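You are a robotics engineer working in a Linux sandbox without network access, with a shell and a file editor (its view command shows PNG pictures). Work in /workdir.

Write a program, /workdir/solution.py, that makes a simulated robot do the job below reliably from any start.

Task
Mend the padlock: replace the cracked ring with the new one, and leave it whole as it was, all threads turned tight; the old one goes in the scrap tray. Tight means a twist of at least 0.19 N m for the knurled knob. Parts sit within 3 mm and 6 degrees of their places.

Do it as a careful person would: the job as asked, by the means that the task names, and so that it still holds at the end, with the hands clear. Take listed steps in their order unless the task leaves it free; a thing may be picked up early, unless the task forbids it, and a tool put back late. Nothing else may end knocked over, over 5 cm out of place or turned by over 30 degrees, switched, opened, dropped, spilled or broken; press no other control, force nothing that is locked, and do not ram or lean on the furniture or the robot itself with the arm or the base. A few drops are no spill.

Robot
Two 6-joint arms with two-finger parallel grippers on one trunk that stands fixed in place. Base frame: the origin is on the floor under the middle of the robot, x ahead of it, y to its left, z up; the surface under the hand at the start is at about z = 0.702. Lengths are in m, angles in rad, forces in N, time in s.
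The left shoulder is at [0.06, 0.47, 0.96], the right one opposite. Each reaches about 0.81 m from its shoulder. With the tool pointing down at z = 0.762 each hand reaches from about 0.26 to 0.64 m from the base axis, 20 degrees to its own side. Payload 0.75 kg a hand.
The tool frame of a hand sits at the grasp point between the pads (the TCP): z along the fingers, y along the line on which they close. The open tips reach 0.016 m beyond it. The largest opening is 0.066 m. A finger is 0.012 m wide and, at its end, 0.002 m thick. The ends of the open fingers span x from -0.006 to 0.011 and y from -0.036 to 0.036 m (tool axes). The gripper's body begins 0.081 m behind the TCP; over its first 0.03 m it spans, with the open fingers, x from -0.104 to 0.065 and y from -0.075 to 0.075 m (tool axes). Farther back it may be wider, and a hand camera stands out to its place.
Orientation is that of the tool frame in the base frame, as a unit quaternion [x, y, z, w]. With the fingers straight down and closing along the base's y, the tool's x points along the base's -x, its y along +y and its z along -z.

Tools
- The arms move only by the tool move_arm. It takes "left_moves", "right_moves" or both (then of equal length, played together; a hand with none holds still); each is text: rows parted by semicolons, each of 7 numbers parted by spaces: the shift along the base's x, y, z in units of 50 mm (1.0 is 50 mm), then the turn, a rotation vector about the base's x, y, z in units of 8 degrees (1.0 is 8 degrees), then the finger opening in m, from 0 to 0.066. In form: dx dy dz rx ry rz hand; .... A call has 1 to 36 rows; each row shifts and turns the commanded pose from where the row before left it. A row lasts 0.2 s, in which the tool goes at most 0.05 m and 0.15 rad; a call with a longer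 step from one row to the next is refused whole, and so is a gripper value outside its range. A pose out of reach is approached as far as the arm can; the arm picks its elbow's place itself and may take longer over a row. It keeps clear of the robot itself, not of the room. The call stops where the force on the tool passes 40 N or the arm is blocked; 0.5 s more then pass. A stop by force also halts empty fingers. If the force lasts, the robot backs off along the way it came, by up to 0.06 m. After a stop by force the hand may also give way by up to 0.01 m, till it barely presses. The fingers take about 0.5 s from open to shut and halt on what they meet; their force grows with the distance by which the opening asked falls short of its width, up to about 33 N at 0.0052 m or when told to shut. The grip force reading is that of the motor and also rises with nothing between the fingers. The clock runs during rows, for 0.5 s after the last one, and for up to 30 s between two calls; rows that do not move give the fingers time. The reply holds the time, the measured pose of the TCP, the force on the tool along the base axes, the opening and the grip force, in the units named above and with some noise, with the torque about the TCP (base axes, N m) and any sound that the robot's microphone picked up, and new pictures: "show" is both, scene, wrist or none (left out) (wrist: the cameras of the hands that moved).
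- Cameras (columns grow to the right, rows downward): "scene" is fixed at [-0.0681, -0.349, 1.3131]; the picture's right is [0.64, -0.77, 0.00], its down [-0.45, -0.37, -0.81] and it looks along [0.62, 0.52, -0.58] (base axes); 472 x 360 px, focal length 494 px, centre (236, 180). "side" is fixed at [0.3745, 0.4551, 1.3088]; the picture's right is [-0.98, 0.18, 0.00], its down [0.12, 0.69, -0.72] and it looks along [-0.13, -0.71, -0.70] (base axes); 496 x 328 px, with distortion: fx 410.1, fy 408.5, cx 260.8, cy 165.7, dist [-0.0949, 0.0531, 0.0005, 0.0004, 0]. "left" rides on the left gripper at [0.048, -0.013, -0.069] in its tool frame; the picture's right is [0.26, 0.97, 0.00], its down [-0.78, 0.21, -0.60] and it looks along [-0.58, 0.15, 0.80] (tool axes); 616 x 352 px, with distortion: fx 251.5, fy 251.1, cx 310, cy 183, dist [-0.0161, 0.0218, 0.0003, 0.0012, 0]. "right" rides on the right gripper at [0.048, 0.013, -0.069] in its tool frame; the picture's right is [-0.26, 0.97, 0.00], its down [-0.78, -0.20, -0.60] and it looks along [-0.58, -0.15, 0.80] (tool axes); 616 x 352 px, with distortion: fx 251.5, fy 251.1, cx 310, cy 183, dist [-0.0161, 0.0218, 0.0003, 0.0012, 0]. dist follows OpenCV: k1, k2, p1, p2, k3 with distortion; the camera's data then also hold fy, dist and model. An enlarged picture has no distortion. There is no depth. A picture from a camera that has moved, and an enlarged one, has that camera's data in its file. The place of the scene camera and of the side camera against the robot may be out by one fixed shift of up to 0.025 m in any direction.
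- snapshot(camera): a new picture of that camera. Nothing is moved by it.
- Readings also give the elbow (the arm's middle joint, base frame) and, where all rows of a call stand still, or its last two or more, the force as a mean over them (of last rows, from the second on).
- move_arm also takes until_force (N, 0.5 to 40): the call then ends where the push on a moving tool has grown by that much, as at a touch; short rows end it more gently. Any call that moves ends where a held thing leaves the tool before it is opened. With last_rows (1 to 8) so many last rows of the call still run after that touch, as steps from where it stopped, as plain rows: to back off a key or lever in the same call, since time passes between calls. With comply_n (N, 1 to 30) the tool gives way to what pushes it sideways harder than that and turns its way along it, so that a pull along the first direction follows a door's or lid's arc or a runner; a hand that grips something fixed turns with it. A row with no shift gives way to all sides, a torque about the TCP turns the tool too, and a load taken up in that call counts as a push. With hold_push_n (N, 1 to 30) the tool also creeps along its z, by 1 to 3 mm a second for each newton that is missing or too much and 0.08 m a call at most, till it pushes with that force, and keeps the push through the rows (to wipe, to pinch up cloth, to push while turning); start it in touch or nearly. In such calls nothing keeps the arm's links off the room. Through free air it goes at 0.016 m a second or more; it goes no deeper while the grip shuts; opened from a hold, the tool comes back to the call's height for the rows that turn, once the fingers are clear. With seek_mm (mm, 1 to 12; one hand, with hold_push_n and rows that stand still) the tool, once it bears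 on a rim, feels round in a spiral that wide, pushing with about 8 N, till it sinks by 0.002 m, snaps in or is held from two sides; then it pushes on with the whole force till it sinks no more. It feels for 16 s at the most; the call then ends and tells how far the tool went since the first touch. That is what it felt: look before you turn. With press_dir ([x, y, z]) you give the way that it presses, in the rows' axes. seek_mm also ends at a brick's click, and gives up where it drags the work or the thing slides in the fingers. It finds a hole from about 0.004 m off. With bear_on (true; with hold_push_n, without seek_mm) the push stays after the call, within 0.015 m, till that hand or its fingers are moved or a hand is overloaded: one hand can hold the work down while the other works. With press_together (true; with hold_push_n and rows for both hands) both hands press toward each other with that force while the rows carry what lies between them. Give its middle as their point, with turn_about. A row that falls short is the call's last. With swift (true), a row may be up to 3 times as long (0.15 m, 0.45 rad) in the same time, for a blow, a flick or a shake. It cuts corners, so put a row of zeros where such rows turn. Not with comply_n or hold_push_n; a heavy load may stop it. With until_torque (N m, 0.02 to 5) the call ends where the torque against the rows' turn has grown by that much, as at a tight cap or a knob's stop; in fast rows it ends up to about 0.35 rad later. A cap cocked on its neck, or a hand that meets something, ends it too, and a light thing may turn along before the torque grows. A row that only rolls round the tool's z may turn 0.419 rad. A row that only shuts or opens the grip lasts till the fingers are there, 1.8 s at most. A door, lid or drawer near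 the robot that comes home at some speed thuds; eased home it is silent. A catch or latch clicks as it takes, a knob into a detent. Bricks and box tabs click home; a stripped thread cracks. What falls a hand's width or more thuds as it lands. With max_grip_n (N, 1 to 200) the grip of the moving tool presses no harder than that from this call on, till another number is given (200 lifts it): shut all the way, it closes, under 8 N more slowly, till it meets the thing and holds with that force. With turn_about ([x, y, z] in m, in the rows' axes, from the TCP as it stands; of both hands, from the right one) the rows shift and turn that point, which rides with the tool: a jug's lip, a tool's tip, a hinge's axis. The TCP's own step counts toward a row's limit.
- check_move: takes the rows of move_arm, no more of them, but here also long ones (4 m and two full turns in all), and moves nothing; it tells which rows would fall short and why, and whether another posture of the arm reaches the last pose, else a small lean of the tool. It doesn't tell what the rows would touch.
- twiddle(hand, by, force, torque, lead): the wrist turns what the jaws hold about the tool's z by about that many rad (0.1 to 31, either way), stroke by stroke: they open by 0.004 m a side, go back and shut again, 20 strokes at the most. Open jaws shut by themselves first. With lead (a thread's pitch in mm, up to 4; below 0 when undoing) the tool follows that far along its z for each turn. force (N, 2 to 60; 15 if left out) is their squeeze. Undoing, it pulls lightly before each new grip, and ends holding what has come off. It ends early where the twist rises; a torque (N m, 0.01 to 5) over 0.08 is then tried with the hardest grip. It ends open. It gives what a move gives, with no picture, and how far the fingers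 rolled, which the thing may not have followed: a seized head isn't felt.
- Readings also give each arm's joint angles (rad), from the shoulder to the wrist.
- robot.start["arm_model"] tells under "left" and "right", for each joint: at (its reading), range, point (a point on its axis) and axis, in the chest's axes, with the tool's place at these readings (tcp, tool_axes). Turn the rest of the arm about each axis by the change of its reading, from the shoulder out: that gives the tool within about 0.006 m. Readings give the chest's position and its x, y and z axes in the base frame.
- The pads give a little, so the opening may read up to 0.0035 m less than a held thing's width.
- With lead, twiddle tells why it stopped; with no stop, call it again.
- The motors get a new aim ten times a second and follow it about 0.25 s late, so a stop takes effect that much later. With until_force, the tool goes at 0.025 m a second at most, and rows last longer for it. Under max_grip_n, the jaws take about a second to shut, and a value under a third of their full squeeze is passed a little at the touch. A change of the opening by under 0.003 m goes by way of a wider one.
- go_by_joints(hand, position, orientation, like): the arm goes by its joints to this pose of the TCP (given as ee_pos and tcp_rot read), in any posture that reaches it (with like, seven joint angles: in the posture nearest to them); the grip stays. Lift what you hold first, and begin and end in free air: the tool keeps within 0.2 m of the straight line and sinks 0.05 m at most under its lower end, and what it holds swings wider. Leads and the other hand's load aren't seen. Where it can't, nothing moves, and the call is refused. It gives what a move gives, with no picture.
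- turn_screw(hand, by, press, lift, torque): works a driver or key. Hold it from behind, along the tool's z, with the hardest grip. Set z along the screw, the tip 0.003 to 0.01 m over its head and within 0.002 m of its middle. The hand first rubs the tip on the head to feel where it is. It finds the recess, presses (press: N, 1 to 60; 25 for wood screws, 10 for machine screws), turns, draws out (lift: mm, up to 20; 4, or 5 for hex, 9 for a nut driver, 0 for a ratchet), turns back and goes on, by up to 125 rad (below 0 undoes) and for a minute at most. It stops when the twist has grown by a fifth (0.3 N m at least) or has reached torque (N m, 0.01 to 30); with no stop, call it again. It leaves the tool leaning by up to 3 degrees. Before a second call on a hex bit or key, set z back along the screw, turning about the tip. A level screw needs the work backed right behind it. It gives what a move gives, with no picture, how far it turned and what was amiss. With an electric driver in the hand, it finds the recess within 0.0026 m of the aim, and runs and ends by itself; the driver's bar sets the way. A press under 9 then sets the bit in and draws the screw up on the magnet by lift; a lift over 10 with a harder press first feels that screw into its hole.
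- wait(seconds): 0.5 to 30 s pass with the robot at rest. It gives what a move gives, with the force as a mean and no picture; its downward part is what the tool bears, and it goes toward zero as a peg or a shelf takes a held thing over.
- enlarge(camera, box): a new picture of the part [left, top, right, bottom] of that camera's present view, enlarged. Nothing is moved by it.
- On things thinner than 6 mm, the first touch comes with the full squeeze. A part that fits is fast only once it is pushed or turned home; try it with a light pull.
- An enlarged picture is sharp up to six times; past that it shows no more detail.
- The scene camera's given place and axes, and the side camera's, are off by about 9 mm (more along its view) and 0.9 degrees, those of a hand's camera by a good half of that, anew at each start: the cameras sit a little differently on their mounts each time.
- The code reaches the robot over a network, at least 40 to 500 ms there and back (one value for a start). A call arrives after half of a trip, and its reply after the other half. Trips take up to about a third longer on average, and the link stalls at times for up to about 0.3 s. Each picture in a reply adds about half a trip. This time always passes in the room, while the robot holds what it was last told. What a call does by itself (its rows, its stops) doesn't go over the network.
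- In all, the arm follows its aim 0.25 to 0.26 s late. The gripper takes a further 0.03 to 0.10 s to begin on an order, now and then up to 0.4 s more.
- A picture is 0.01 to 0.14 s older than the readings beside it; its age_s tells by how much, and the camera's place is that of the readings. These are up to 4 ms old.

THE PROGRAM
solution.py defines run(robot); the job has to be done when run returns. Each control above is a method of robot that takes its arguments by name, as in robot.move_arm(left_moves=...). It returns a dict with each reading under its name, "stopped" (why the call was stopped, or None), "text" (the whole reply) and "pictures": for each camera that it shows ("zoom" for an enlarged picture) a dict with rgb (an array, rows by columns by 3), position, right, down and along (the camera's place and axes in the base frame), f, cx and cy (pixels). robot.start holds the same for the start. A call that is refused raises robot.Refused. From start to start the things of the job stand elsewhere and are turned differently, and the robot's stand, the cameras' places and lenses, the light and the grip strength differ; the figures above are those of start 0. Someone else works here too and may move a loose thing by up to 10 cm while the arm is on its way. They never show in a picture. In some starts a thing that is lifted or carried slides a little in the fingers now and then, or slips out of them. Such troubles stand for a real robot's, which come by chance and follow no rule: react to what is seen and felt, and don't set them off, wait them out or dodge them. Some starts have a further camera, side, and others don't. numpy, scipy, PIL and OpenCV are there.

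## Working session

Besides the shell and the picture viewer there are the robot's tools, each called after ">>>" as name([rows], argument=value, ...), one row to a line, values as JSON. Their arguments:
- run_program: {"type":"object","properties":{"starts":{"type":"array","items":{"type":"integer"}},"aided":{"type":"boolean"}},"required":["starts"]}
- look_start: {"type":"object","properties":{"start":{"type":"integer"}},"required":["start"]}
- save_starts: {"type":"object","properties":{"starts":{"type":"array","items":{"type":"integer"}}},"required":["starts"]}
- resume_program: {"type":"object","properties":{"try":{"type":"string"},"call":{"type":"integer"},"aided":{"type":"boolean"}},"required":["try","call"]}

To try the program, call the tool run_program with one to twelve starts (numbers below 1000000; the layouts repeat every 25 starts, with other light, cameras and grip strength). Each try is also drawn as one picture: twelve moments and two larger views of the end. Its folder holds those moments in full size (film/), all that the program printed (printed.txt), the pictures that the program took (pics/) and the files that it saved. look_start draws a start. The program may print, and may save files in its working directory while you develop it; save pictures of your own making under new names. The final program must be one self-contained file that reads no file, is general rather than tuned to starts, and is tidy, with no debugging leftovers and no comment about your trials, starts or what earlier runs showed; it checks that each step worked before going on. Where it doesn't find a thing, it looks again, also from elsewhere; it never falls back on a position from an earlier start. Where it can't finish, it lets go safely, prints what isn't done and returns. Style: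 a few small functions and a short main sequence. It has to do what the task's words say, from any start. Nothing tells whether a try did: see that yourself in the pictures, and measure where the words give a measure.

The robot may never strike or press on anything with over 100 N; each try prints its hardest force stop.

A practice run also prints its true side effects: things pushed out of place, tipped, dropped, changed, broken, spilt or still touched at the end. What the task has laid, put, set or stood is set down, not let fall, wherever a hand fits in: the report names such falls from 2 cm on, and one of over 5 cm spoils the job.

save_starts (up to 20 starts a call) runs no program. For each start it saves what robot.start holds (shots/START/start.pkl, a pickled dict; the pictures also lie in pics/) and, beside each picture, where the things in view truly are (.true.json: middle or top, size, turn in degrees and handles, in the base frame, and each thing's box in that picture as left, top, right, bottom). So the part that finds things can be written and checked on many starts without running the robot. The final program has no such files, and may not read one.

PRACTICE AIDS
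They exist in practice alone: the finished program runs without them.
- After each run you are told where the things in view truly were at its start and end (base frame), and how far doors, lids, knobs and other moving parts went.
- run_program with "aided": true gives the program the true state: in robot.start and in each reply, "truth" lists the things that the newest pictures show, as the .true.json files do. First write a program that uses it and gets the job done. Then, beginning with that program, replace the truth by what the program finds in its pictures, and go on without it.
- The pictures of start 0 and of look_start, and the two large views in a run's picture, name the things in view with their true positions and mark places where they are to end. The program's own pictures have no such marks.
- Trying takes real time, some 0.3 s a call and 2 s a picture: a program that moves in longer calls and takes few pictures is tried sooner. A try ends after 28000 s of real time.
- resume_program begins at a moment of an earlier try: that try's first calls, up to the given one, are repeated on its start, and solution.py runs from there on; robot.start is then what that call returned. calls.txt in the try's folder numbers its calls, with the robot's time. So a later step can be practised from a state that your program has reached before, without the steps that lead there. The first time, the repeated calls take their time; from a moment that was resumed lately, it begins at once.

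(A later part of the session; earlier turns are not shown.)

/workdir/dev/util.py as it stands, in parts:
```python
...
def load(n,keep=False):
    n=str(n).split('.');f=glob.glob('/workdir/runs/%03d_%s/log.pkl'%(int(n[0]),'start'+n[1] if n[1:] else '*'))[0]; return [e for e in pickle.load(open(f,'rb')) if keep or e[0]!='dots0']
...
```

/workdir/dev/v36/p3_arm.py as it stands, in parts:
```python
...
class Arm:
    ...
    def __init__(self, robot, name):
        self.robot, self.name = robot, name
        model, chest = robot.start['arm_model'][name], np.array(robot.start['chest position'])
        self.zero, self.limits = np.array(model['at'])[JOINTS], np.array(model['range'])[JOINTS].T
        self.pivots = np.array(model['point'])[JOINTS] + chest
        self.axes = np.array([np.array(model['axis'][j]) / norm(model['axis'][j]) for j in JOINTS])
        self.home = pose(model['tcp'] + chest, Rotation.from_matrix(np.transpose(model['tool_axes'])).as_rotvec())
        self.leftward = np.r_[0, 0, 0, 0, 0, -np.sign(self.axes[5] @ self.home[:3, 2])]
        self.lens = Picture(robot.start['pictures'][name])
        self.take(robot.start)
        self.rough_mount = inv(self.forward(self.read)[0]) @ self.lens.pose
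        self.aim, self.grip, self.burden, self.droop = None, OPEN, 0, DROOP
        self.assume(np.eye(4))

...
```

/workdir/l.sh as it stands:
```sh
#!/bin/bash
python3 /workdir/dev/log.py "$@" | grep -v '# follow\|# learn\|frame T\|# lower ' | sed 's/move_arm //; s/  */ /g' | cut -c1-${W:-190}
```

>>> run_program(starts=[201,206,208,211,216,217,218,219,220,221,222,223])

```text
start 201: the program ran to its end; ended at 1224 s after 877 calls; force stops 0; side effects: none; picture: runs/041_start201/film.png
truly, at the start (base frame, m): letter ring middle [0.425, 0.0, 0.73], turned -90.0 degrees; letter ring middle [0.425, 0.0, 0.742], turned -90.0 degrees; letter ring middle [0.425, 0.0, 0.754], turned -90.0 degrees; new ring middle [0.36, -0.062, 0.718], turned 83.0 degrees; end plate middle [0.444, 0.0, 0.777], turned -90.0 degrees; knurled knob middle [0.425, 0.0, 0.792], turned -90.0 degrees; cracked ring middle [0.425, 0.0, 0.766], turned -90.0 degrees; scrap top [0.32, 0.063, 0.713], turned 97.0 degrees; padlock frame middle [0.444, 0.0, 0.751], turned -90.0 degrees; scrap tray middle [0.318, 0.063, 0.72], turned 97.0 degrees; mending board middle [0.425, 0.0, 0.711], turned -90.0 degrees; striped rag middle [0.82, 0.12, 0.956], its own corners [[0.787, 0.302, 0.942], [0.748, -0.006, 0.942], [0.916, 0.007, 0.942], [0.934, 0.194, 0.942]], 60% lying open; steel tray middle [0.61, 0.475, 0.716], turned -88.0 degrees
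truly, at the end (base frame, m): letter ring middle [0.425, 0.0, 0.73], turned -89.0 degrees; letter ring middle [0.425, 0.0, 0.742], turned -89.0 degrees; letter ring middle [0.425, 0.0, 0.754], turned -89.0 degrees; new ring middle [0.425, 0.0, 0.766], turned -89.0 degrees; end plate middle [0.444, 0.0, 0.777], turned -90.0 degrees; knurled knob middle [0.375, -0.081, 0.723], turned -19.0 degrees; cracked ring middle [0.317, 0.063, 0.718], turned -73.0 degrees; scrap top [0.319, 0.062, 0.713], turned 96.0 degrees; spanner middle [0.34, 0.7, 0.706], turned -10.0 degrees
Trouble: DROPPED knob at [ -0.  17. 115.]
Trouble: DROPPED end plate at [15. 87. 66.]
Trouble: DROPPED end plate at [  0. -41. 109.]
Not done: screw the knob tight, see that the cracked ring is still in the tray

start 206: the program ran to its end; ended at 886 s after 579 calls; force stops 0; side effects: none; picture: runs/041_start206/film.png
truly, at the start (base frame, m): letter ring middle [0.525, 0.1, 0.73], turned -90.0 degrees; letter ring middle [0.525, 0.1, 0.742], turned -90.0 degrees; letter ring middle [0.525, 0.1, 0.754], turned -90.0 degrees; new ring middle [0.427, 0.325, 0.708], turned -7.0 degrees; end plate middle [0.544, 0.1, 0.777], turned -90.0 degrees; knurled knob middle [0.525, 0.1, 0.792], turned -90.0 degrees; cracked ring middle [0.525, 0.1, 0.766], turned -90.0 degrees; scrap top [0.47, 0.18, 0.716], turned 90.0 degrees; scrap tray middle [0.47, 0.18, 0.723], turned 90.0 degrees; padlock frame middle [0.544, 0.1, 0.751], turned -90.0 degrees; mending board middle [0.525, 0.1, 0.711], turned -90.0 degrees
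truly, at the end (base frame, m): letter ring middle [0.519, 0.104, 0.73], turned -92.0 degrees; letter ring middle [0.519, 0.104, 0.742], turned -92.0 degrees; letter ring middle [0.519, 0.104, 0.754], turned -92.0 degrees; new ring middle [0.519, 0.104, 0.766], turned -89.0 degrees; end plate middle [0.538, 0.103, 0.777], turned -92.0 degrees; knurled knob middle [0.519, 0.104, 0.792], turned -179.0 degrees; cracked ring middle [0.466, 0.181, 0.722], turned -92.0 degrees; scrap top [0.466, 0.184, 0.716], turned 90.0 degrees; scrap tray middle [0.466, 0.184, 0.723], turned 90.0 degrees
Trouble: DROPPED new ring at [-7. 74. 89.]
Trouble: DROPPED new ring at [-47. -76.  44.]
Trouble: DROPPED new ring at [-24. 132.  92.]
The padlock is mended.

start 208: the program ran to its end; ended at 539 s after 342 calls; force stops 0; side effects: none; picture: runs/041_start208/film.png
truly, at the start (base frame, m): letter ring middle [0.475, -0.05, 0.73], turned -90.0 degrees; letter ring middle [0.475, -0.05, 0.742], turned -90.0 degrees; letter ring middle [0.475, -0.05, 0.754], turned -90.0 degrees; new ring middle [0.409, 0.083, 0.718], turned 92.0 degrees; end plate middle [0.494, -0.05, 0.777], turned -90.0 degrees; knurled knob middle [0.475, -0.05, 0.792], turned -90.0 degrees; cracked ring middle [0.475, -0.05, 0.766], turned -90.0 degrees; scrap top [0.496, -0.147, 0.716], turned -54.0 degrees; scrap tray middle [0.496, -0.147, 0.723], turned -54.0 degrees; padlock frame middle [0.494, -0.05, 0.751], turned -90.0 degrees; mending board middle [0.475, -0.05, 0.711], turned -90.0 degrees; large screwdriver middle [0.841, -0.185, 0.955], turned 96.0 degrees
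truly, at the end (base frame, m): letter ring middle [0.474, -0.051, 0.73], turned -89.0 degrees; letter ring middle [0.474, -0.051, 0.742], turned -89.0 degrees; letter ring middle [0.474, -0.051, 0.754], turned -89.0 degrees; new ring middle [0.409, 0.083, 0.718], turned 92.0 degrees; end plate middle [0.415, -0.099, 0.716], turned 15.0 degrees; knurled knob middle [0.425, -0.179, 0.723], turned 21.0 degrees; cracked ring middle [0.498, -0.146, 0.722], turned -84.0 degrees; scrap top [0.496, -0.147, 0.716], turned -53.0 degrees; mending board middle [0.475, -0.05, 0.711], turned -90.0 degrees; padlock frame middle [0.493, -0.05, 0.751], turned -89.0 degrees; scrap tray middle [0.496, -0.147, 0.723], turned -53.0 degrees; spanner middle [0.39, 0.65, 0.706], turned -10.0 degrees; steel tray middle [0.66, 0.425, 0.716], turned -88.0 degrees
Trouble: the right arm is held up
Trouble: row 1 steps farther than a row can; nothing moved
Trouble: row 1 steps farther than a row can; nothing moved
Trouble: row 1 steps farther than a row can; nothing moved
Trouble: row 1 steps farther than a row can; nothing moved
Trouble: row 1 steps farther than a row can; nothing moved
Trouble: row 1 steps farther than a row can; nothing moved
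Trouble: row 1 steps farther than a row can; nothing moved
Trouble: row 1 steps farther than a row can; nothing moved
Trouble: row 1 steps farther than a row can; nothing moved
Trouble: row 1 steps farther than a row can; nothing moved
Trouble: row 1 steps farther than a row can; nothing moved
Trouble: row 1 steps farther than a row can; nothing moved
Trouble: row 1 steps farther than a row can; nothing moved
Trouble: row 1 steps farther than a row can; nothing moved
Trouble: row 1 steps farther than a row can; nothing moved
Trouble: row 1 steps farther than a row can; nothing moved
Trouble: row 1 steps farther than a row can; nothing moved
Trouble: row 1 steps farther than a row can; nothing moved
Trouble: row 1 steps farther than a row can; nothing moved
Trouble: row 1 steps farther than a row can; nothing moved
Trouble: row 1 steps farther than a row can; nothing moved
Trouble: row 1 steps farther than a row can; nothing moved
Trouble: row 1 steps farther than a row can; nothing moved
Trouble: row 1 steps farther than a row can; nothing moved
Trouble: row 1 steps farther than a row can; nothing moved
Trouble: row 1 steps farther than a row can; nothing moved
Trouble: row 1 steps farther than a row can; nothing moved
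Trouble: row 1 steps farther than a row can; nothing moved
Trouble: row 1 steps farther than a row can; nothing moved
Trouble: row 1 steps farther than a row can; nothing moved
Trouble: row 1 steps farther than a row can; nothing moved
Trouble: row 1 steps farther than a row can; nothing moved
Trouble: row 1 steps farther than a row can; nothing moved
Not done: fit the new ring, put the end plate back, screw the knob tight, see that the cracked ring is still in the tray

start 211: the program ran to its end; ended at 1471 s after 845 calls; force stops 0; side effects: none; picture: runs/041_start211/film.png
truly, at the start (base frame, m): letter ring middle [0.475, 0.05, 0.73], turned -90.0 degrees; letter ring middle [0.475, 0.05, 0.742], turned -90.0 degrees; letter ring middle [0.475, 0.05, 0.754], turned -90.0 degrees; new ring middle [0.574, 0.009, 0.713], turned 26.0 degrees; end plate middle [0.494, 0.05, 0.777], turned -90.0 degrees; knurled knob middle [0.475, 0.05, 0.792], turned -90.0 degrees; cracked ring middle [0.475, 0.05, 0.766], turned -90.0 degrees; scrap top [0.466, 0.183, 0.716], turned -167.0 degrees; scrap tray middle [0.466, 0.183, 0.723], turned -167.0 degrees; padlock frame middle [0.494, 0.05, 0.751], turned -90.0 degrees; mending board middle [0.475, 0.05, 0.711], turned -90.0 degrees
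truly, at the end (base frame, m): letter ring middle [0.472, 0.053, 0.73], turned -92.0 degrees; letter ring middle [0.472, 0.053, 0.742], turned -92.0 degrees; letter ring middle [0.472, 0.053, 0.754], turned -92.0 degrees; new ring middle [0.472, 0.053, 0.766], turned -92.0 degrees; end plate middle [0.491, 0.052, 0.777], turned -92.0 degrees; knurled knob middle [0.472, 0.053, 0.792], turned 94.0 degrees; cracked ring middle [0.464, 0.186, 0.722], turned 35.0 degrees; scrap top [0.465, 0.185, 0.716], turned -168.0 degrees; scrap tray middle [0.465, 0.185, 0.723], turned -168.0 degrees
Trouble: DROPPED knob at [  9.  18. 114.]
Trouble: DROPPED end plate at [ 13.  -2. 124.]
Trouble: DROPPED new ring at [ 36. -35. 104.]
Trouble: the knob is not where it should be
The padlock is mended.

start 216: the program ran to its end; ended at 695 s after 420 calls; force stops 0; side effects: none; picture: runs/041_start216/film.png
truly, at the start (base frame, m): letter ring middle [0.475, 0.1, 0.73], turned -90.0 degrees; letter ring middle [0.475, 0.1, 0.742], turned -90.0 degrees; letter ring middle [0.475, 0.1, 0.754], turned -90.0 degrees; new ring middle [0.43, 0.213, 0.718], turned 30.0 degrees; end plate middle [0.494, 0.1, 0.777], turned -90.0 degrees; knurled knob middle [0.475, 0.1, 0.792], turned -90.0 degrees; cracked ring middle [0.475, 0.1, 0.766], turned -90.0 degrees; scrap top [0.384, 0.076, 0.715], turned 110.0 degrees; scrap tray middle [0.383, 0.076, 0.722], turned 110.0 degrees; padlock frame middle [0.494, 0.1, 0.751], turned -90.0 degrees; mending board middle [0.475, 0.1, 0.711], turned -90.0 degrees
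truly, at the end (base frame, m): letter ring middle [0.473, 0.101, 0.73], turned -91.0 degrees; letter ring middle [0.473, 0.101, 0.742], turned -91.0 degrees; letter ring middle [0.473, 0.101, 0.754], turned -91.0 degrees; new ring middle [0.473, 0.101, 0.766], turned -91.0 degrees; end plate middle [0.492, 0.101, 0.777], turned -92.0 degrees; knurled knob middle [0.473, 0.102, 0.792], turned 38.0 degrees; cracked ring middle [0.373, 0.078, 0.719], turned -86.0 degrees; scrap top [0.38, 0.078, 0.715], turned 109.0 degrees
The padlock is mended.

start 217: the program ran to its end; ended at 1218 s after 726 calls; force stops 0; side effects: none; picture: runs/041_start217/film.png
truly, at the start (base frame, m): letter ring middle [0.425, 0.1, 0.73], turned -90.0 degrees; letter ring middle [0.425, 0.1, 0.742], turned -90.0 degrees; letter ring middle [0.425, 0.1, 0.754], turned -90.0 degrees; new ring middle [0.473, 0.257, 0.718], turned -142.0 degrees; end plate middle [0.444, 0.1, 0.777], turned -90.0 degrees; knurled knob middle [0.425, 0.1, 0.792], turned -90.0 degrees; cracked ring middle [0.425, 0.1, 0.766], turned -90.0 degrees; scrap top [0.324, 0.106, 0.714], turned -39.0 degrees; padlock frame middle [0.444, 0.1, 0.751], turned -90.0 degrees; scrap tray middle [0.323, 0.106, 0.721], turned -39.0 degrees; mending board middle [0.425, 0.1, 0.711], turned -90.0 degrees; striped rag middle [0.82, 0.22, 0.956], its own corners [[0.787, 0.402, 0.942], [0.748, 0.094, 0.942], [0.916, 0.107, 0.942], [0.934, 0.294, 0.942]], 60% lying open; steel tray middle [0.61, 0.575, 0.716], turned -88.0 degrees
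truly, at the end (base frame, m): letter ring middle [0.42, 0.104, 0.73], turned -88.0 degrees; letter ring middle [0.42, 0.104, 0.742], turned -88.0 degrees; letter ring middle [0.42, 0.104, 0.754], turned -88.0 degrees; new ring middle [0.317, 0.106, 0.72], turned -180.0 degrees; end plate middle [0.439, 0.104, 0.777], turned -90.0 degrees; knurled knob middle [0.42, 0.104, 0.792], turned -18.0 degrees; cracked ring middle [0.42, 0.104, 0.766], turned -88.0 degrees; scrap top [0.318, 0.107, 0.714], turned -37.0 degrees
Trouble: DROPPED knob at [ -1.  -0. 136.]
Trouble: DROPPED knob at [ -4.   1. 118.]
Trouble: stopped in row 9 (left hand): the held thing left the tool; the commanded pose is now the measured one
Trouble: DROPPED cracked ring at [-14.  -3. 113.]
Trouble: the new ring is not where it should be
The padlock is mended.

start 218: the program ran to its end; ended at 1302 s after 815 calls; force stops 0; side effects: none; picture: runs/041_start218/film.png
truly, at the start (base frame, m): letter ring middle [0.475, -0.05, 0.73], turned -90.0 degrees; letter ring middle [0.475, -0.05, 0.742], turned -90.0 degrees; letter ring middle [0.475, -0.05, 0.754], turned -90.0 degrees; new ring middle [0.487, 0.074, 0.718], turned 23.0 degrees; end plate middle [0.494, -0.05, 0.777], turned -90.0 degrees; knurled knob middle [0.475, -0.05, 0.792], turned -90.0 degrees; cracked ring middle [0.475, -0.05, 0.766], turned -90.0 degrees; scrap top [0.475, -0.165, 0.716], turned -90.0 degrees; scrap tray middle [0.475, -0.165, 0.723], turned -90.0 degrees; padlock frame middle [0.494, -0.05, 0.751], turned -90.0 degrees; mending board middle [0.475, -0.05, 0.711], turned -90.0 degrees; large screwdriver middle [0.841, -0.185, 0.955], turned 96.0 degrees
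truly, at the end (base frame, m): letter ring middle [0.474, -0.05, 0.73], turned -91.0 degrees; letter ring middle [0.474, -0.05, 0.742], turned -91.0 degrees; letter ring middle [0.474, -0.05, 0.754], turned -91.0 degrees; new ring middle [0.474, -0.05, 0.766], turned -89.0 degrees; end plate middle [0.494, -0.051, 0.777], turned -92.0 degrees; knurled knob middle [0.474, -0.05, 0.792], turned 97.0 degrees; cracked ring middle [0.475, -0.166, 0.722], turned 163.0 degrees; scrap top [0.474, -0.165, 0.716], turned -90.0 degrees; spanner middle [0.39, 0.65, 0.706], turned -10.0 degrees; scrap tray middle [0.474, -0.165, 0.723], turned -90.0 degrees
Trouble: DROPPED knob at [-58. -10.  60.]
Trouble: DROPPED new ring at [  3. 117.  48.]
Trouble: DROPPED new ring at [-4. 94. 50.]
Trouble: the knob is not where it should be
Trouble: the fingers did not meet the knob squarely
The padlock is mended.

start 219: the program ran to its end; ended at 983 s after 549 calls; force stops 0; side effects: none; picture: runs/041_start219/film.png
truly, at the start (base frame, m): letter ring middle [0.425, 0.1, 0.73], turned -90.0 degrees; letter ring middle [0.425, 0.1, 0.742], turned -90.0 degrees; letter ring middle [0.425, 0.1, 0.754], turned -90.0 degrees; new ring middle [0.331, 0.199, 0.714], turned 129.0 degrees; end plate middle [0.444, 0.1, 0.777], turned -90.0 degrees; knurled knob middle [0.425, 0.1, 0.792], turned -90.0 degrees; cracked ring middle [0.425, 0.1, 0.766], turned -90.0 degrees; scrap top [0.426, 0.013, 0.716], turned 91.0 degrees; scrap tray middle [0.426, 0.013, 0.723], turned 91.0 degrees; padlock frame middle [0.444, 0.1, 0.751], turned -90.0 degrees; mending board middle [0.425, 0.1, 0.711], turned -90.0 degrees; steel tray middle [0.61, 0.575, 0.716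], turned -88.0 degrees; striped rag middle [0.82, 0.22, 0.956], its own corners [[0.787, 0.402, 0.942], [0.748, 0.094, 0.942], [0.916, 0.107, 0.942], [0.934, 0.294, 0.942]], 60% lying open
truly, at the end (base frame, m): letter ring middle [0.423, 0.101, 0.73], turned -91.0 degrees; letter ring middle [0.423, 0.101, 0.742], turned -91.0 degrees; letter ring middle [0.423, 0.101, 0.754], turned -91.0 degrees; new ring middle [0.423, 0.101, 0.766], turned -91.0 degrees; end plate middle [0.442, 0.101, 0.777], turned -91.0 degrees; knurled knob middle [0.423, 0.102, 0.792], turned -58.0 degrees; cracked ring middle [0.427, 0.014, 0.722], turned 3.0 degrees; scrap top [0.425, 0.014, 0.716], turned 90.0 degrees
Trouble: DROPPED knob at [ -1.  22. 110.]
Trouble: DROPPED cracked ring at [ 4. -1. 83.]
Trouble: DROPPED cracked ring at [  1. -84.  62.]
The padlock is mended.

start 220: the program ran to its end; ended at 788 s after 454 calls; force stops 0; side effects: none; picture: runs/041_start220/film.png
truly, at the start (base frame, m): letter ring middle [0.475, 0.05, 0.73], turned -90.0 degrees; letter ring middle [0.475, 0.05, 0.742], turned -90.0 degrees; letter ring middle [0.475, 0.05, 0.754], turned -90.0 degrees; new ring middle [0.482, 0.226, 0.715], turned -139.0 degrees; end plate middle [0.494, 0.05, 0.777], turned -90.0 degrees; knurled knob middle [0.475, 0.05, 0.792], turned -90.0 degrees; cracked ring middle [0.475, 0.05, 0.766], turned -90.0 degrees; scrap top [0.475, -0.065, 0.716], turned -90.0 degrees; scrap tray middle [0.475, -0.065, 0.723], turned -90.0 degrees; padlock frame middle [0.494, 0.05, 0.751], turned -90.0 degrees; mending board middle [0.475, 0.05, 0.711], turned -90.0 degrees
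truly, at the end (base frame, m): letter ring middle [0.469, 0.057, 0.73], turned -92.0 degrees; letter ring middle [0.469, 0.057, 0.742], turned -92.0 degrees; letter ring middle [0.469, 0.057, 0.754], turned -92.0 degrees; new ring middle [0.469, 0.057, 0.766], turned -90.0 degrees; end plate middle [0.487, 0.055, 0.777], turned -92.0 degrees; knurled knob middle [0.468, 0.056, 0.792], turned 165.0 degrees; cracked ring middle [0.467, -0.059, 0.722], turned -100.0 degrees; scrap top [0.469, -0.059, 0.716], turned -90.0 degrees
Trouble: DROPPED end plate at [30. 82. 72.]
The padlock is mended.

start 221: the program ran to its end; ended at 824 s after 544 calls; force stops 0; side effects: none; picture: runs/041_start221/film.png
truly, at the start (base frame, m): letter ring middle [0.475, 0.05, 0.73], turned -90.0 degrees; letter ring middle [0.475, 0.05, 0.742], turned -90.0 degrees; letter ring middle [0.475, 0.05, 0.754], turned -90.0 degrees; new ring middle [0.383, 0.112, 0.715], turned -57.0 degrees; end plate middle [0.494, 0.05, 0.777], turned -90.0 degrees; knurled knob middle [0.475, 0.05, 0.792], turned -90.0 degrees; cracked ring middle [0.475, 0.05, 0.766], turned -90.0 degrees; scrap top [0.475, -0.065, 0.716], turned -90.0 degrees; scrap tray middle [0.475, -0.065, 0.723], turned -90.0 degrees; padlock frame middle [0.494, 0.05, 0.751], turned -90.0 degrees; mending board middle [0.475, 0.05, 0.711], turned -90.0 degrees
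truly, at the end (base frame, m): letter ring middle [0.472, 0.052, 0.73], turned -91.0 degrees; letter ring middle [0.472, 0.052, 0.742], turned -91.0 degrees; letter ring middle [0.472, 0.052, 0.754], turned -91.0 degrees; new ring middle [0.472, 0.052, 0.766], turned -86.0 degrees; end plate middle [0.491, 0.052, 0.777], turned -91.0 degrees; knurled knob middle [0.472, 0.053, 0.792], turned 170.0 degrees; cracked ring middle [0.469, -0.065, 0.722], turned -89.0 degrees; scrap top [0.473, -0.063, 0.716], turned -90.0 degrees
Trouble: DROPPED end plate at [ 34. 103.  64.]
Trouble: DROPPED end plate at [ 23.  22. 111.]
Trouble: something is in the way of the hand
The padlock is mended.

start 222: the program ran to its end; ended at 1039 s after 619 calls; force stops 0; side effects: none; picture: runs/041_start222/film.png
truly, at the start (base frame, m): letter ring middle [0.425, 0.0, 0.73], turned -90.0 degrees; letter ring middle [0.425, 0.0, 0.742], turned -90.0 degrees; letter ring middle [0.425, 0.0, 0.754], turned -90.0 degrees; new ring middle [0.473, 0.112, 0.718], turned -63.0 degrees; end plate middle [0.444, 0.0, 0.777], turned -90.0 degrees; knurled knob middle [0.425, 0.0, 0.792], turned -90.0 degrees; cracked ring middle [0.425, 0.0, 0.766], turned -90.0 degrees; scrap top [0.324, 0.024, 0.714], turned -62.0 degrees; padlock frame middle [0.444, 0.0, 0.751], turned -90.0 degrees; scrap tray middle [0.323, 0.024, 0.721], turned -62.0 degrees; mending board middle [0.425, 0.0, 0.711], turned -90.0 degrees; striped rag middle [0.82, 0.12, 0.956], its own corners [[0.787, 0.302, 0.942], [0.748, -0.006, 0.942], [0.916, 0.007, 0.942], [0.934, 0.194, 0.942]], 60% lying open; steel tray middle [0.61, 0.475, 0.716], turned -88.0 degrees
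truly, at the end (base frame, m): letter ring middle [0.424, 0.001, 0.73], turned -91.0 degrees; letter ring middle [0.424, 0.001, 0.742], turned -91.0 degrees; letter ring middle [0.424, 0.001, 0.754], turned -91.0 degrees; new ring middle [0.424, 0.001, 0.766], turned -91.0 degrees; end plate middle [0.442, 0.0, 0.777], turned -92.0 degrees; knurled knob middle [0.424, 0.001, 0.792], turned 151.0 degrees; cracked ring middle [0.32, 0.024, 0.719], turned -56.0 degrees; scrap top [0.322, 0.024, 0.713], turned -63.0 degrees; spanner middle [0.34, 0.7, 0.706], turned -10.0 degrees; steel tray middle [0.61, 0.475, 0.716], turned -88.0 degrees
Trouble: the fingers did not meet the cracked ring squarely
Trouble: DROPPED new ring at [39. 90. 84.]
Trouble: DROPPED end plate at [-6. 98. 73.]
Trouble: the end plate is not where it should be
Trouble: DROPPED knob at [-40.  70.  35.]
Trouble: stopped (left hand): the held thing left the tool; the commanded pose is now the measured one
The padlock is mended.

start 223: the program ran to its end; ended at 673 s after 491 calls; force stops 0; side effects: none; picture: runs/041_start223/film.png
truly, at the start (base frame, m): letter ring middle [0.425, 0.0, 0.73], turned -90.0 degrees; letter ring middle [0.425, 0.0, 0.742], turned -90.0 degrees; letter ring middle [0.425, 0.0, 0.754], turned -90.0 degrees; new ring middle [0.523, 0.05, 0.713], turned -119.0 degrees; end plate middle [0.444, 0.0, 0.777], turned -90.0 degrees; knurled knob middle [0.425, 0.0, 0.792], turned -90.0 degrees; cracked ring middle [0.425, 0.0, 0.766], turned -90.0 degrees; scrap top [0.365, 0.133, 0.716], turned -2.0 degrees; padlock frame middle [0.444, 0.0, 0.751], turned -90.0 degrees; mending board middle [0.425, 0.0, 0.711], turned -90.0 degrees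; scrap tray middle [0.365, 0.133, 0.723], turned -2.0 degrees
truly, at the end (base frame, m): letter ring middle [0.423, 0.003, 0.73], turned -92.0 degrees; letter ring middle [0.423, 0.003, 0.742], turned -92.0 degrees; letter ring middle [0.423, 0.003, 0.754], turned -92.0 degrees; new ring middle [0.423, 0.002, 0.766], turned -92.0 degrees; end plate middle [0.442, 0.002, 0.777], turned -92.0 degrees; knurled knob middle [0.423, 0.003, 0.792], turned -155.0 degrees; cracked ring middle [0.364, 0.135, 0.722], turned -87.0 degrees; scrap top [0.364, 0.135, 0.716], turned -3.0 degrees; scrap tray middle [0.364, 0.135, 0.723], turned -3.0 degrees; steel tray middle [0.61, 0.475, 0.716], turned -88.0 degrees
Trouble: DROPPED knob at [24. 76. 54.]
The padlock is mended.
```

```bash
cd /workdir && W=190 ./l.sh 041.208 -m | grep -B22 -A12 "held up" | cut -c1-190 | tail -50; tail -3 runs/041_start208/calls.txt | cut -c1-400
```

```text
261 # settle miss=[ 2.2 -0.9 -17.3][ 0.2 -0. -0.1]
262 487.7 r [0.4964, -0.1435, 0.7566] F [-2.1, -3.0, 1.1] M [0.02, 0.02, -0.02] g 0.0336 32.8 j3 1.33 j6 0.17 
262 # settle miss=[ 0.9 -1. -0. ][-0. 0.2 -0.1]
263 489.1 r [0.4974, -0.1431, 0.7443] F [-1.5, -1.6, 1.7] M [-0.03, 0.0, -0.02] g 0.0336 32.7 j3 1.33 j6 0.17 
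264 490.2 r [0.4991, -0.1451, 0.7441] F [1.4, 1.6, -1.2] M [-0.03, 0.06, 0.04] g 0.0336 33.5 j3 1.33 j6 0.18 
265 491.3 r [0.4973, -0.1445, 0.7409] F [-1.5, -0.9, 1.3] M [-0.03, -0.01, -0.08] g 0.0336 33.0 j3 1.33 j6 0.17 
266 492.4 r [0.4971, -0.1444, 0.7369] F [-0.6, -0.9, 1.1] M [-0.01, 0.03, -0.05] g 0.0336 32.3 j3 1.33 j6 0.16 
267 493.4 r [0.4981, -0.1441, 0.7342] F [-0.6, -0.4, 1.1] M [-0.02, -0.02, 0.02] g 0.0336 32.6 j3 1.32 j6 0.17 
267 # lowered miss=[-1.1 -0.2 -1.4][-0.4 0.5 0.1]
268 494.5 r [0.4979, -0.1445, 0.733] F [-1.51, -1.33, 0.87] M [0.03, 0.01, -0.05] g 0.0476 0.0 j3 1.32 j6 0.17 
269 496.2 r [0.4989, -0.1439, 0.7719] F [1.3, 0.0, -2.3] M [0.05, -0.04, -0.02] g 0.0476 0.1 j3 1.32 j6 0.16 
271 # inspect thing=cracked ring step=[-0.1 0.1 -0.2][-0. 0.2 0.8] share=0.9177 T=[ 23.8 -95.7 9.6] yaw 6.8 tilt 0.2
271 # STEP step=scrap thing=cracked ring
271 # STEP step=fit_on thing=new ring
271 # seated miss=[ 64.3 -133.9 48. ][120.6 133.7 0. ]
272 go_by_joints 497.9 r [0.4991, -0.1438, 0.7724] F [0.5, 0.3, -1.2] M [0.0, 0.0, -0.03] g 0.0476 0.0 j3 1.32 j6 0.16 
273 501.9 r [0.3995, 0.0812, 0.766] F [0.0, -0.6, 0.5] M [-0.01, 0.02, -0.02] g 0.0496 0.1 j3 1.40 j6 -1.11 
275 # inspect thing=new ring step=[-1.4 -0.7 0. ][ 0.1 -0.1 -1.5] share=0.9058 T=[-65.9 132.9 6. ] yaw 93.2 tilt 179.9
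275 # letters score=0.8967 next=0.5076 flip=1 turn=-89 seen=0.3903
275 # pick T=[-65.9 132.9 6. ] yaw -177.8 tilt 0.1 tool=[-68.8 128.5 22. ] yaw -123.8 tilt 149.9
275 # settle miss=[ -0.9 4.5 -21.2][-16.1 11.9 3.1]
276 503.6 r [0.398, 0.0794, 0.7633] F [-1.5, -0.4, 1.2] M [-0.02, 0.0, -0.01] g 0.0496 0.0 j3 1.40 j6 -1.25 ["right hand out of reach, approached as far as the arm can: row 1 (row 1: the arm
276 # TROUBLE why=the right arm is held up
276 # STEP step=fit_on thing=new ring
277 504.7 r [0.3977, 0.0794, 0.763] F [-0.88, -0.79, 1.54] M [-0.03, -0.06, -0.03] g 0.0556 0.0 j3 1.40 j6 -1.25 
277 # TROUBLE why=row 1 steps farther than a row can; nothing moved
277 # STEP step=fit_on thing=new ring
278 506.0 r [0.3978, 0.0791, 0.7625] F [-0.48, -1.11, 1.06] M [0.01, 0.05, -0.01] g 0.0616 0.0 j3 1.40 j6 -1.30 
278 # TROUBLE why=row 1 steps farther than a row can; nothing moved
278 # STEP step=fit_on thing=new ring
279 507.3 r [0.3981, 0.0793, 0.7631] F [-0.33, -0.78, 1.08] M [-0.04, -0.02, 0.0] g 0.0656 0.1 j3 1.40 j6 -1.25 
279 # TROUBLE why=row 1 steps farther than a row can; nothing moved
279 # STEP step=fit_on thing=new ring
280 508.4 r [0.3978, 0.0794, 0.7628] F [-0.63, -0.62, 1.13] M [0.01, 0.0, -0.03] g 0.0656 0.0 j3 1.40 j6 -1.25 
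280 # TROUBLE why=row 1 steps farther than a row can; nothing moved
307 536.8 s move_arm
308 537.8 s move_arm
309 538.9 s move_arm
```

```bash
cd /workdir && W=150 ./l.sh 041.201 | sed -n '/STEP step=screw_on/,$p' | grep -E "held|closed|pick|inspect" | head -36; W=150 ./l.sh 041.217 | sed -n '/DROPPED cracked/,$p' | grep -E "STEP|TROUBLE|match|inspect|letters" | head -30
```

```text
403 # inspect thing=knob step=[-0.2 0.6 0.4][ 0. -0. 0.5] share=0.4774 T=[ 1.1 48.5 13.9] yaw -179.0 tilt 90.0
403 # pick T=[ 1.1 48.5 13.9] yaw -179.0 tilt 90.0 tool=[ 0.7 57.1 23.7] yaw 90.3 tilt 135.0
408 # closed miss=[ 0. -0.4 0.2][ 0.1 -0.2 -0.2] opening=0.0259
410 # inspect thing=knob step=[0.1 0.4 0.7][-1.5 -0.1 -0.2] share=0.5439 T=[ 1.9 48.1 51.5] yaw -160.9 tilt 91.6
410 # held step=[-0.6 0.1 3.4][-68.8 -4. 160.7]
419 # inspect thing=knob step=[ 0.1 -1.9 0. ][-0. -0. -1.3] share=0.7137 T=[-29. -92.3 11. ] yaw -25.1 tilt 0.1
422 # inspect thing=knob step=[ 0.6 -0.1 0. ][ 0.1 0. -0.2] share=0.5844 T=[-28.4 -92.4 11.1] yaw -25.3 tilt 0.0
422 # pick T=[-28.4 -92.4 11.1] yaw -25.3 tilt 0.0 tool=[-32. -88.2 22.3] yaw 130.7 tilt 150.0
427 # closed miss=[0.3 0.4 0.9][ 0. 0.4 -0.2] opening=0.0254
429 # inspect thing=knob step=[-0.5 0.7 0.9][0.5 0.8 0.2] share=0.5677 T=[-29.3 -90.8 45.1] yaw -25.2 tilt 1.2
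429 # held step=[-0. 0.1 1.4][ -6. 30.8 -23.5]
439 # inspect thing=knob step=[ 0.5 -0.6 0.2][ 0.1 0. -0.3] share=0.5476 T=[-39.3 -81.7 11.2] yaw -21.1 tilt 0.1
442 # inspect thing=knob step=[-0.1 -0.1 -0. ][ 0.1 -0. -0.5] share=0.5552 T=[-39.4 -81.8 11.2] yaw -21.6 tilt 0.1
442 # pick T=[-39.4 -81.8 11.2] yaw -21.6 tilt 0.1 tool=[-41.8 -78.1 22.5] yaw 122.3 tilt 155.1
445 # closed miss=[ 0.5 -0.2 -0.1][-0.1 0.2 0.2] opening=0.0259
447 # inspect thing=knob step=[0.1 0. 0.5][0.5 0.6 0.1] share=0.5572 T=[-39.8 -80.6 45.2] yaw -21.5 tilt 1.2
447 # held step=[-0.6 0.1 2.9][ -7.7 25. -35.8]
457 # inspect thing=knob step=[ 0.6 -0.3 -0. ][ 0.1 -0. -0.7] share=0.5768 T=[-48.6 -80.6 11. ] yaw -24.4 tilt 0.1
460 # inspect thing=knob step=[ 0. -0. 0.1][ 0.1 -0.1 0.6] share=0.5413 T=[-48.6 -80.6 11. ] yaw -23.8 tilt 0.2
460 # pick T=[-48.6 -80.6 11. ] yaw -23.8 tilt 0.2 tool=[-50.8 -76.9 22.3] yaw 120.2 tilt 155.1
464 # closed miss=[ 0.5 0.3 -0.2][ 0.6 -0.4 -0.4] opening=0.0259
466 # inspect thing=knob step=[-0.1 0.5 0.7][ 0.4 0.8 -0. ] share=0.4793 T=[-50. -79.5 46.2] yaw -23.9 tilt 1.1
466 # held step=[0.3 0.2 2.5][ -8.2 25.1 -35. ]
476 # inspect thing=knob step=[ 0.6 -0.5 -0.1][ 0.1 -0. 1.9] share=0.4718 T=[-49.1 -81.4 10.9] yaw -22.3 tilt 0.1
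479 # inspect thing=knob step=[-0.1 0. 0.2][-0. -0.1 1.6] share=0.5445 T=[-49.2 -81.4 11.1] yaw -20.7 tilt 0.1
479 # pick T=[-49.2 -81.4 11.1] yaw -20.7 tilt 0.1 tool=[-51.6 -77.8 22.4] yaw 123.3 tilt 155.0
483 # closed miss=[ 0.3 -0.5 0.6][ 0. -0.3 0.1] opening=0.0259
485 # inspect thing=knob step=[-0. 0.2 0.5][0.5 0.7 0. ] share=0.496 T=[-49.6 -81.4 46.3] yaw -20.9 tilt 1.1
485 # held step=[-0.8 0.1 2.2][ -8. 24.8 -35.5]
495 # inspect thing=knob step=[ 0.2 -0.3 0.1][ 0.1 -0. -0.3] share=0.4595 T=[-48.4 -82.5 11.1] yaw -24.0 tilt 0.1
498 # inspect thing=knob step=[-0.1 0.1 0.1][ 0.1 -0. -1.2] share=0.4817 T=[-48.5 -82.4 11.2] yaw -25.2 tilt 0.2
498 # pick T=[-48.5 -82.4 11.2] yaw -25.2 tilt 0.2 tool=[-50.6 -78.6 22.5] yaw 118.7 tilt 155.1
501 # closed miss=[-0.3 1.6 -0.6][ 0.1 -0.1 0.3] opening=0.0259
503 # inspect thing=knob step=[ 0.3 -0.2 0.2][0.6 0.8 0.2] share=0.546 T=[-48.1 -82.4 46.8] yaw -24.7 tilt 1.1
503 # held step=[1.4 0.2 2.9][ -8. 25.1 -35.9]
513 # inspect thing=knob step=[ 0.3 -0.7 0.1][ 0.1 -0. 1.2] share=0.5315 T=[-48.8 -81.9 11.1] yaw -22.3 tilt 0.1Traceback (most recent call last):
  File "/workdir/dev/log.py", line 18, in <module>
    h='left' if 'left_moves' in k or k.get('hand')=='left' else 'right' if 'right_moves' in k or k.get('hand')=='right' else h
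                                                                                                                             ^
NameError: name 'h' is not defined. Did you mean: 'hi'?
```

```bash
cd /workdir && sed -i '0,/^for /s//h="left"\nfor /' dev/log.py; cd dev; python3 - <<'E'
from util import *
L=load('041.208');c=0
for n,k,r in L[1:]:
    if n not in('note','dots','dots0'):
        c+=1
        if c in(273,276,277,278): print(c,n,str(k)[:500 if c>273 else 0],'\n   ',r['text'][:420 if c>273 else 100].replace('\n',' | '),r['stopped'],r['right_joint angles'],r['right_elbow'])
print(L[0][2]['arm_model']['right']['range'])
E
cd ..; W=150 ./l.sh 041.217 | sed -n '/DROPPED cracked/,$p' | grep -E "STEP|TROUBLE|match|inspect|letters" | head -30
```

```text
273 move_arm  
    time: 501.9 | left_ee_pos: [0.3254, 0.4166, 1.0509] | left_tcp_rot: [-0.013, 1.0, -0.013, -0.011] | left_f None [1.044, 0.911, 0.0, 1.4, 1.133, -0.091, -1.108] [0.1969, -0.2329, 1.0968]
276 move_arm {'right_moves': '0.18998 0.00530 0.01140 -0.33476 0.23565 -0.02441 0.04940; 0.01011 0.00650 -0.08818 -0.45434 0.23832 0.10158 0.04940; 0.01276 0.00625 -0.08647 -0.42158 0.27533 0.04650 0.04940; 0.01285 0.00596 -0.08644 -0.42109 0.27558 0.04403 0.04940; 0.01249 0.00581 -0.08648 -0.42054 0.27627 0.04151 0.04940'} 
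    time: 503.6 | left_ee_pos: [0.3254, 0.4166, 1.0509] | left_tcp_rot: [-0.013, 1.0, -0.013, -0.011] | left_force: [-0.1, -0.1, 0.0] | left_wrist_torque: [0.02, 0.04, -0.02] | left_opening: 0.066 | left_grip_force: 0.0 | left_joint angles: [0.178, -0.279, 0.0, 1.897, 0.03, 1.541, 0.202] | left_elbow: [0.0351, 0.4739, 1.265] | right_ee_pos: [0.398, 0.0794, 0.7633] | right_tcp_rot: [-0.427, 0.803, 0.179, 0.375] | right_force: [-1.5, -0.4, 1.2] None [1.045, 0.911, 0.0, 1.401, 1.281, -0.087, -1.25] [0.1969, -0.2329, 1.0968]
277 move_arm {'right_moves': '0.00000 0.00000 0.00000 0.00000 0.00000 0.00000 0.05560'} 
    time: 504.7 | left_ee_pos: [0.3254, 0.4166, 1.0509] | left_tcp_rot: [-0.013, 1.0, -0.013, -0.011] | left_force: [0.4, -0.5, -0.1] | left_mean force: [-0.23, -0.12, -0.17] | left_wrist_torque: [-0.02, 0.03, -0.03] | left_opening: 0.066 | left_grip_force: 0.0 | left_joint angles: [0.178, -0.279, 0.0, 1.897, 0.03, 1.541, 0.202] | left_elbow: [0.0351, 0.4739, 1.265] | right_ee_pos: [0.3977, 0.0794, 0.763] | right_tcp_rot: [-0.427, 0.803, 0.18 None [1.045, 0.911, 0.0, 1.401, 1.283, -0.087, -1.251] [0.1969, -0.2329, 1.0968]
278 move_arm {'right_moves': '0.00000 0.00000 0.00000 0.00000 0.00000 0.00000 0.06160'} 
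    time: 506.0 | left_ee_pos: [0.3254, 0.4166, 1.0509] | left_tcp_rot: [-0.013, 1.0, -0.013, -0.011] | left_force: [0.1, 0.9, -0.4] | left_mean force: [0.06, -0.04, 0.01] | left_wrist_torque: [0.0, 0.02, 0.0] | left_opening: 0.066 | left_grip_force: 0.0 | left_joint angles: [0.178, -0.279, 0.0, 1.897, 0.03, 1.541, 0.202] | left_elbow: [0.0351, 0.4739, 1.265] | right_ee_pos: [0.3978, 0.0791, 0.7625] | right_tcp_rot: [-0.427, 0.804, 0.178, 0.3 None [1.045, 0.911, 0.0, 1.401, 1.33, -0.087, -1.299] [0.1969, -0.2329, 1.0968]
[[-3.05433, 3.05433], [-1.81514, 1.22173], [0.0, 0.0], [0.03491, 3.10669], [-3.05433, 3.05433], [-1.8326, 2.19911], [-3.05433, 3.05433]]
293 # TROUBLE why=DROPPED cracked ring at [-14. -3. 113.]
293 # STEP step=scrap thing=cracked ring
310 # inspect thing=cracked ring share=0.1239 T=[-5.4 2.2 64.1] yaw 146.3 tilt 120.2
319 # match thing=blue score=0.9396 T=[23.8 81.1 4. ] yaw 0.0 tilt 0.0
331 # inspect thing=cracked ring share=0.8939 T=[22.8 81.8 7. ] yaw 48.4 tilt 0.2
335 # inspect thing=cracked ring step=[ 0.4 -0.7 -0.3][0.1 0.1 1.8] share=0.93 T=[23.2 81.1 6.6] yaw 50.3 tilt 0.3
341 # inspect thing=cracked ring step=[ 2.1 -0.4 -0.2][-0. 0. 0.4] share=0.8357 T=[26.1 79.3 46.2] yaw 50.4 tilt 0.1
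345 # inspect thing=scrap tray step=[ 0.8 -0.3 -0.2][-0. 0. 0.6] share=0.7241 T=[-102.1 5.4 8.3] yaw 140.8 tilt 10.2
354 # inspect thing=cracked ring step=[-2. 0.4 0.1][ 0. -0.6 -3. ] share=0.912 T=[-103. 5.3 9.8] yaw 48.0 tilt 0.6
354 # STEP step=scrap thing=cracked ring
354 # STEP step=fit_on thing=new ring
358 # inspect thing=new ring step=[ 3. -2.5 -0. ][0. 0. 0.3] share=0.202 T=[ 50.7 155.9 6. ] yaw 4.9 tilt 180.0
358 # TROUBLE why=the new ring is not where it should be
358 # STEP step=fit_on thing=new ring
374 # inspect thing=new ring share=0.1843 T=[ 17.8 178.9 9.9] yaw -77.3 tilt 97.1
383 # match thing=blue score=0.606 T=[-23.8 -57.2 4. ] yaw 0.0 tilt 0.0
396 # inspect thing=new ring share=0.6241 T=[-23.2 -55.9 6. ] yaw 49.7 tilt 180.0
396 # letters score=0.6148 next=0.3711 flip=0 turn=141 seen=0.8816
401 # inspect thing=new ring step=[-0.5 -0.2 -1.6][-0.1 0.2 -0.9] share=0.8626 T=[-23.6 -56.1 4.4] yaw 48.8 tilt 179.7
401 # letters score=0 next=0 flip=0 turn=0 seen=0
405 # inspect thing=new ring step=[0.7 1. 0.5][ 0.6 -0.4 2. ] share=0.8985 T=[-22.9 -55.1 4.8] yaw 50.8 tilt 179.5
405 # letters score=0.6912 next=0.5272 flip=0 turn=142 seen=0.2725
411 # inspect thing=new ring step=[-0.4 -0.4 2.9][ 0.6 1.6 -0.6] share=0.8071 T=[-26.4 -53.2 40.7] yaw -92.1 tilt 177.4
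411 # letters score=0.9814 next=0.5159 flip=0 turn=0 seen=0.3081
421 # inspect thing=new ring step=[1.6 1.9 1.2][ 0. 0. -0.2] share=0.919 T=[-37.9 -77.8 7.2] yaw 71.0 tilt 179.9
421 # letters score=0.12 next=0 flip=0 turn=0 seen=0
421 # STEP step=fit_on thing=new ring
425 # inspect thing=new ring step=[-0.2 -0.4 -0.5][-0.1 0.3 -0.2] share=0.8673 T=[-38.1 -78.1 6.7] yaw 70.7 tilt 179.7
425 # letters score=0.7127 next=0.4683 flip=0 turn=-2 seen=0.3706
431 # inspect thing=new ring step=[-1.4 -0.1 0.8][0.3 0. 0.1] share=0.6764 T=[-39.5 -81.3 45.1] yaw 72.8 tilt 179.5
```

```bash
cd /workdir/dev; python3 c1.py -n 041.217:323,327,331,388,392,396,405,411,425; sed -n '/^def read_letters/,$p' p2_vision.py; sed -n '/^class Picture/,/^def outline/p' p2_vision.py
```

```text
def read_letters(pics, T, known):
    """The pose T of a ring, turned so that its letters run upright from its x axis; None if they can't be read.

    If they are known to do so roughly, less of them has to be made out."""
    def strokes(band):
        return np.subtract(*(cv2.GaussianBlur(np.tile(band, 3), (0, 0), blur) for blur in (1, 4)))[:, 360:720]

    def overlap(a, b):
        return np.fft.irfft((np.fft.rfft(a) * np.fft.rfft(b).conj()).sum(axis=-2))

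    angle, z = np.meshgrid(np.arange(360) * DEG, np.linspace(4.1, -4.1, 28) * MM)
    outward = np.dstack([np.cos(angle), np.sin(angle), 0 * z])
    points = carry(T, outward * RING.size[0] / 2 + z[..., None] * [0, 0, 1])
    lines = [np.reshape(line, (-1, 2)) + [45 * k, 0] for k, line in enumerate(LETTERS)]
    letters = strokes(cv2.polylines(np.zeros(z.shape, np.float32), lines, False, 1, 3))
    wanted = np.array([[np.roll(np.rot90(letters, 2 * flip), rise, 0) for flip in (0, 1)] for rise in range(-6, 7)])
    scores, share, nearby = np.zeros((2, 360)), 0, np.arange(-15, 16)
    for pic in pics:
        rays = pic.pose[:3, 3] - points
        seen = pic.sees(points) & ((outward @ T[:3, :3].T * rays).sum(axis=2) > 0.15 * norm(rays, axis=2))
        shown = strokes(pic.colours(pic.project(points))[..., 1]) * seen
        likeness = overlap(shown, wanted) / (norm(shown) * np.sqrt(abs(overlap(seen, wanted ** 2))) + 1e-6)
        scores, share = scores + likeness.max(axis=0) * seen.mean(), share + seen.mean()
    scores /= max(share, 0.19)
    scores[0, nearby] += 0.12 * known
    flip, turn = np.unravel_index(scores.argmax(), scores.shape)
    best, scores[flip, (turn + nearby) % 360] = scores.max(), 0
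    NOTE('letters', score=float(best), next=float(scores.max()), flip=int(flip), turn=int((turn + 180) % 360 - 180), seen=share)  #dev
    return T @ spun(turn * DEG) @ pose(turn=[flip * np.pi, 0, 0]) if best > max(scores.max(), 0.55) + 0.12 else None


def credit(pic, shape, T, colour=0.5, blur=0.3 * MM, shifts=np.zeros((1, 3))):
    """How well, up to 1, the picture shows the edges of a shape at pose T, for each of some small shifts.

    The wrong colour takes that share of it away."""
    (points, normals), core = outline(pic, T, shape), carry(T, shape.core[::4])
    seen, core = pic.sees(points), core[pic.sees(core)]
    if not len(core) or not seen.any():
        return np.zeros(len(shifts))
    some = np.flatnonzero(seen)[::seen.sum() // 150 + 1]
    offsets = (pic.project(T[:3, 3] + shifts) - pic.project(T[:3, 3]))[:, None]
    edge = pic.agreement(pic.project(points[some]) + offsets, normals[some], blur * pic.f / norm(gap(T, pic.pose)[:3]))
    tint = tinted(shape.tint, pic.colours(pic.project(core) + offsets)).mean(axis=1)
    return edge * ramp(seen.mean(), 0, 0.5) * (1 - colour * ramp(tint, 0.5, 0))


def slide(pic, shape, T, slack):
    """The pose T, shifted level by up to slack to where the shape shows best."""
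    shifts = square(slack, MM).reshape(-1, 3)
    return pose(shifts[credit(pic, shape, T, blur=0.8 * MM, shifts=shifts).argmax()]) @ T


def refine(pic, shape, T, doubt, reach=8, axes=np.eye(4)):
    """Pose of a shape fitted from the guess T, whose doubt is given along the axes of another pose."""
    about = pose(T[:3, 3] - axes[:3, 3]) @ axes
    step = fit(pic, [(shape, inv(about) @ T)], about, doubt, reach)[0]
    return about @ pose(step[:3], step[3:]) @ inv(about) @ T


class Picture:
    """An undistorted picture with its camera's pose and the bodies (shape, pose, margin) that stand in its view."""

    def __init__(self, data):
        rgb, self.f, self.bodies, self.earlier, self.streaks = data['rgb'], data['f'], [], None, {}
        self.centre, self.size = np.array([data['cx'], data['cy']]) - 0.5, np.array(rgb.shape[1::-1])
        if 'dist' in data:
            lens = np.array([[self.f, 0, self.centre[0]], [0, self.f, self.centre[1]], [0, 0, 1]])
            rgb = cv2.undistort(rgb, lens, np.array(data['dist']))
        self.rgb = cv2.GaussianBlur(rgb.astype(np.float32), (0, 0), 0.6)
        axes = np.array([data['right'], data['down'], data['along']]).T
        self.pose = pose(data['position'], Rotation.from_matrix(axes).as_rotvec())

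    def project(self, points):
        seen = carry(inv(self.pose), points)
        return seen[..., :2] / np.maximum(seen[..., 2:], 2 * MM) * self.f + self.centre

    def colours(self, pixels):
        pixels = np.clip(pixels, 0, self.size - 1).astype(np.float32)
        return cv2.remap(self.rgb, pixels, None, cv2.INTER_LINEAR)

    def clear(self, points, bodies):
        """Whether none of the bodies stands between the camera and each of the points."""
        clear = np.ones(points.shape[:-1], bool)
        for shape, T, margin in bodies:
            eye = shape.beyond(T, self.pose[:3, 3])
            closing = eye - shape.beyond(T, points[clear]) + 1e-12
            crossing = (eye - margin) / closing
            enters = np.where(closing > 0, crossing, 0).max(axis=-1, initial=0)
            clear[clear] = enters > np.where(closing < 0, crossing, 1).min(axis=-1, initial=1)
        return clear

    def sees(self, points, more=()):
        """Whether the points are in the picture with no body before them."""
        seen = (abs(self.project(points) - self.size / 2) < self.size / 2 - 3).all(axis=-1)
        seen[seen] = self.clear(points[seen], [*self.bodies, *more])
        return seen

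    def agreement(self, pixels, normals, blur):
        """How clearly, from -1 to 1, edges run through the pixels across the normals, the picture being blurred that much."""
        blur = 1.3 ** round(np.log(max(blur, 0.7)) / np.log(1.3))
        if blur not in self.streaks:
            smooth = cv2.GaussianBlur(np.sqrt(self.rgb + 10), (0, 0), blur) * blur
            slope = cv2.Sobel(smooth, -1, 1, 0) + 1j * cv2.Sobel(smooth, -1, 0, 1)
            self.streaks[blur] = (slope ** 2).sum(axis=2) / ((abs(slope) ** 2).sum(axis=2) + 2)
        column, row = np.moveaxis(np.clip(np.rint(pixels), 0, self.size - 1).astype(int), -1, 0)
        return (self.streaks[blur][row, column] @ (normals @ [1, -1j]) ** 2).real / (len(normals) + 5)

    def changed(self, points):
        """How much, from 0 to 1, the points look different from what an earlier picture from the same place showed."""
        if self.earlier is None:
            return 0
        now, pixels = self.colours(self.project(points)), self.earlier.project(points)
        differences = [norm(np.sqrt(now + 10) - np.sqrt(self.earlier.colours(pixels + shift) + 10), axis=-1)
                       for shift in itertools.product((-1, 0, 1), repeat=2)]
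        return ramp(np.min(differences, axis=0), 0.8, 2.5) * self.earlier.sees(points)


def tinted(name, colours):
    return TINTS[name](*np.moveaxis(colours + 4, -1, 0))


def trace(pic, T, path, side=1):
    """Points every few pixels round a closed path on a thing at pose T, with their normals in the picture."""
    path = np.vstack([path, path[0]])
    steps = np.diff(pic.project(carry(T, path)), axis=0)
    run = np.r_[0, np.cumsum(np.minimum(norm(steps, axis=1), 900) + 1e-9)]
    at = np.arange(0.5, run[-1], min(4, run[-1] / 24 + 0.1))
    normals = steps[np.searchsorted(run, at) - 1] @ [[0, -side], [side, 0]]
    return np.array([np.interp(at, run, c) for c in path.T]).T, normals / (norm(normals, axis=1)[:, None] + 1e-12)


def outline(pic, T, shape):
```

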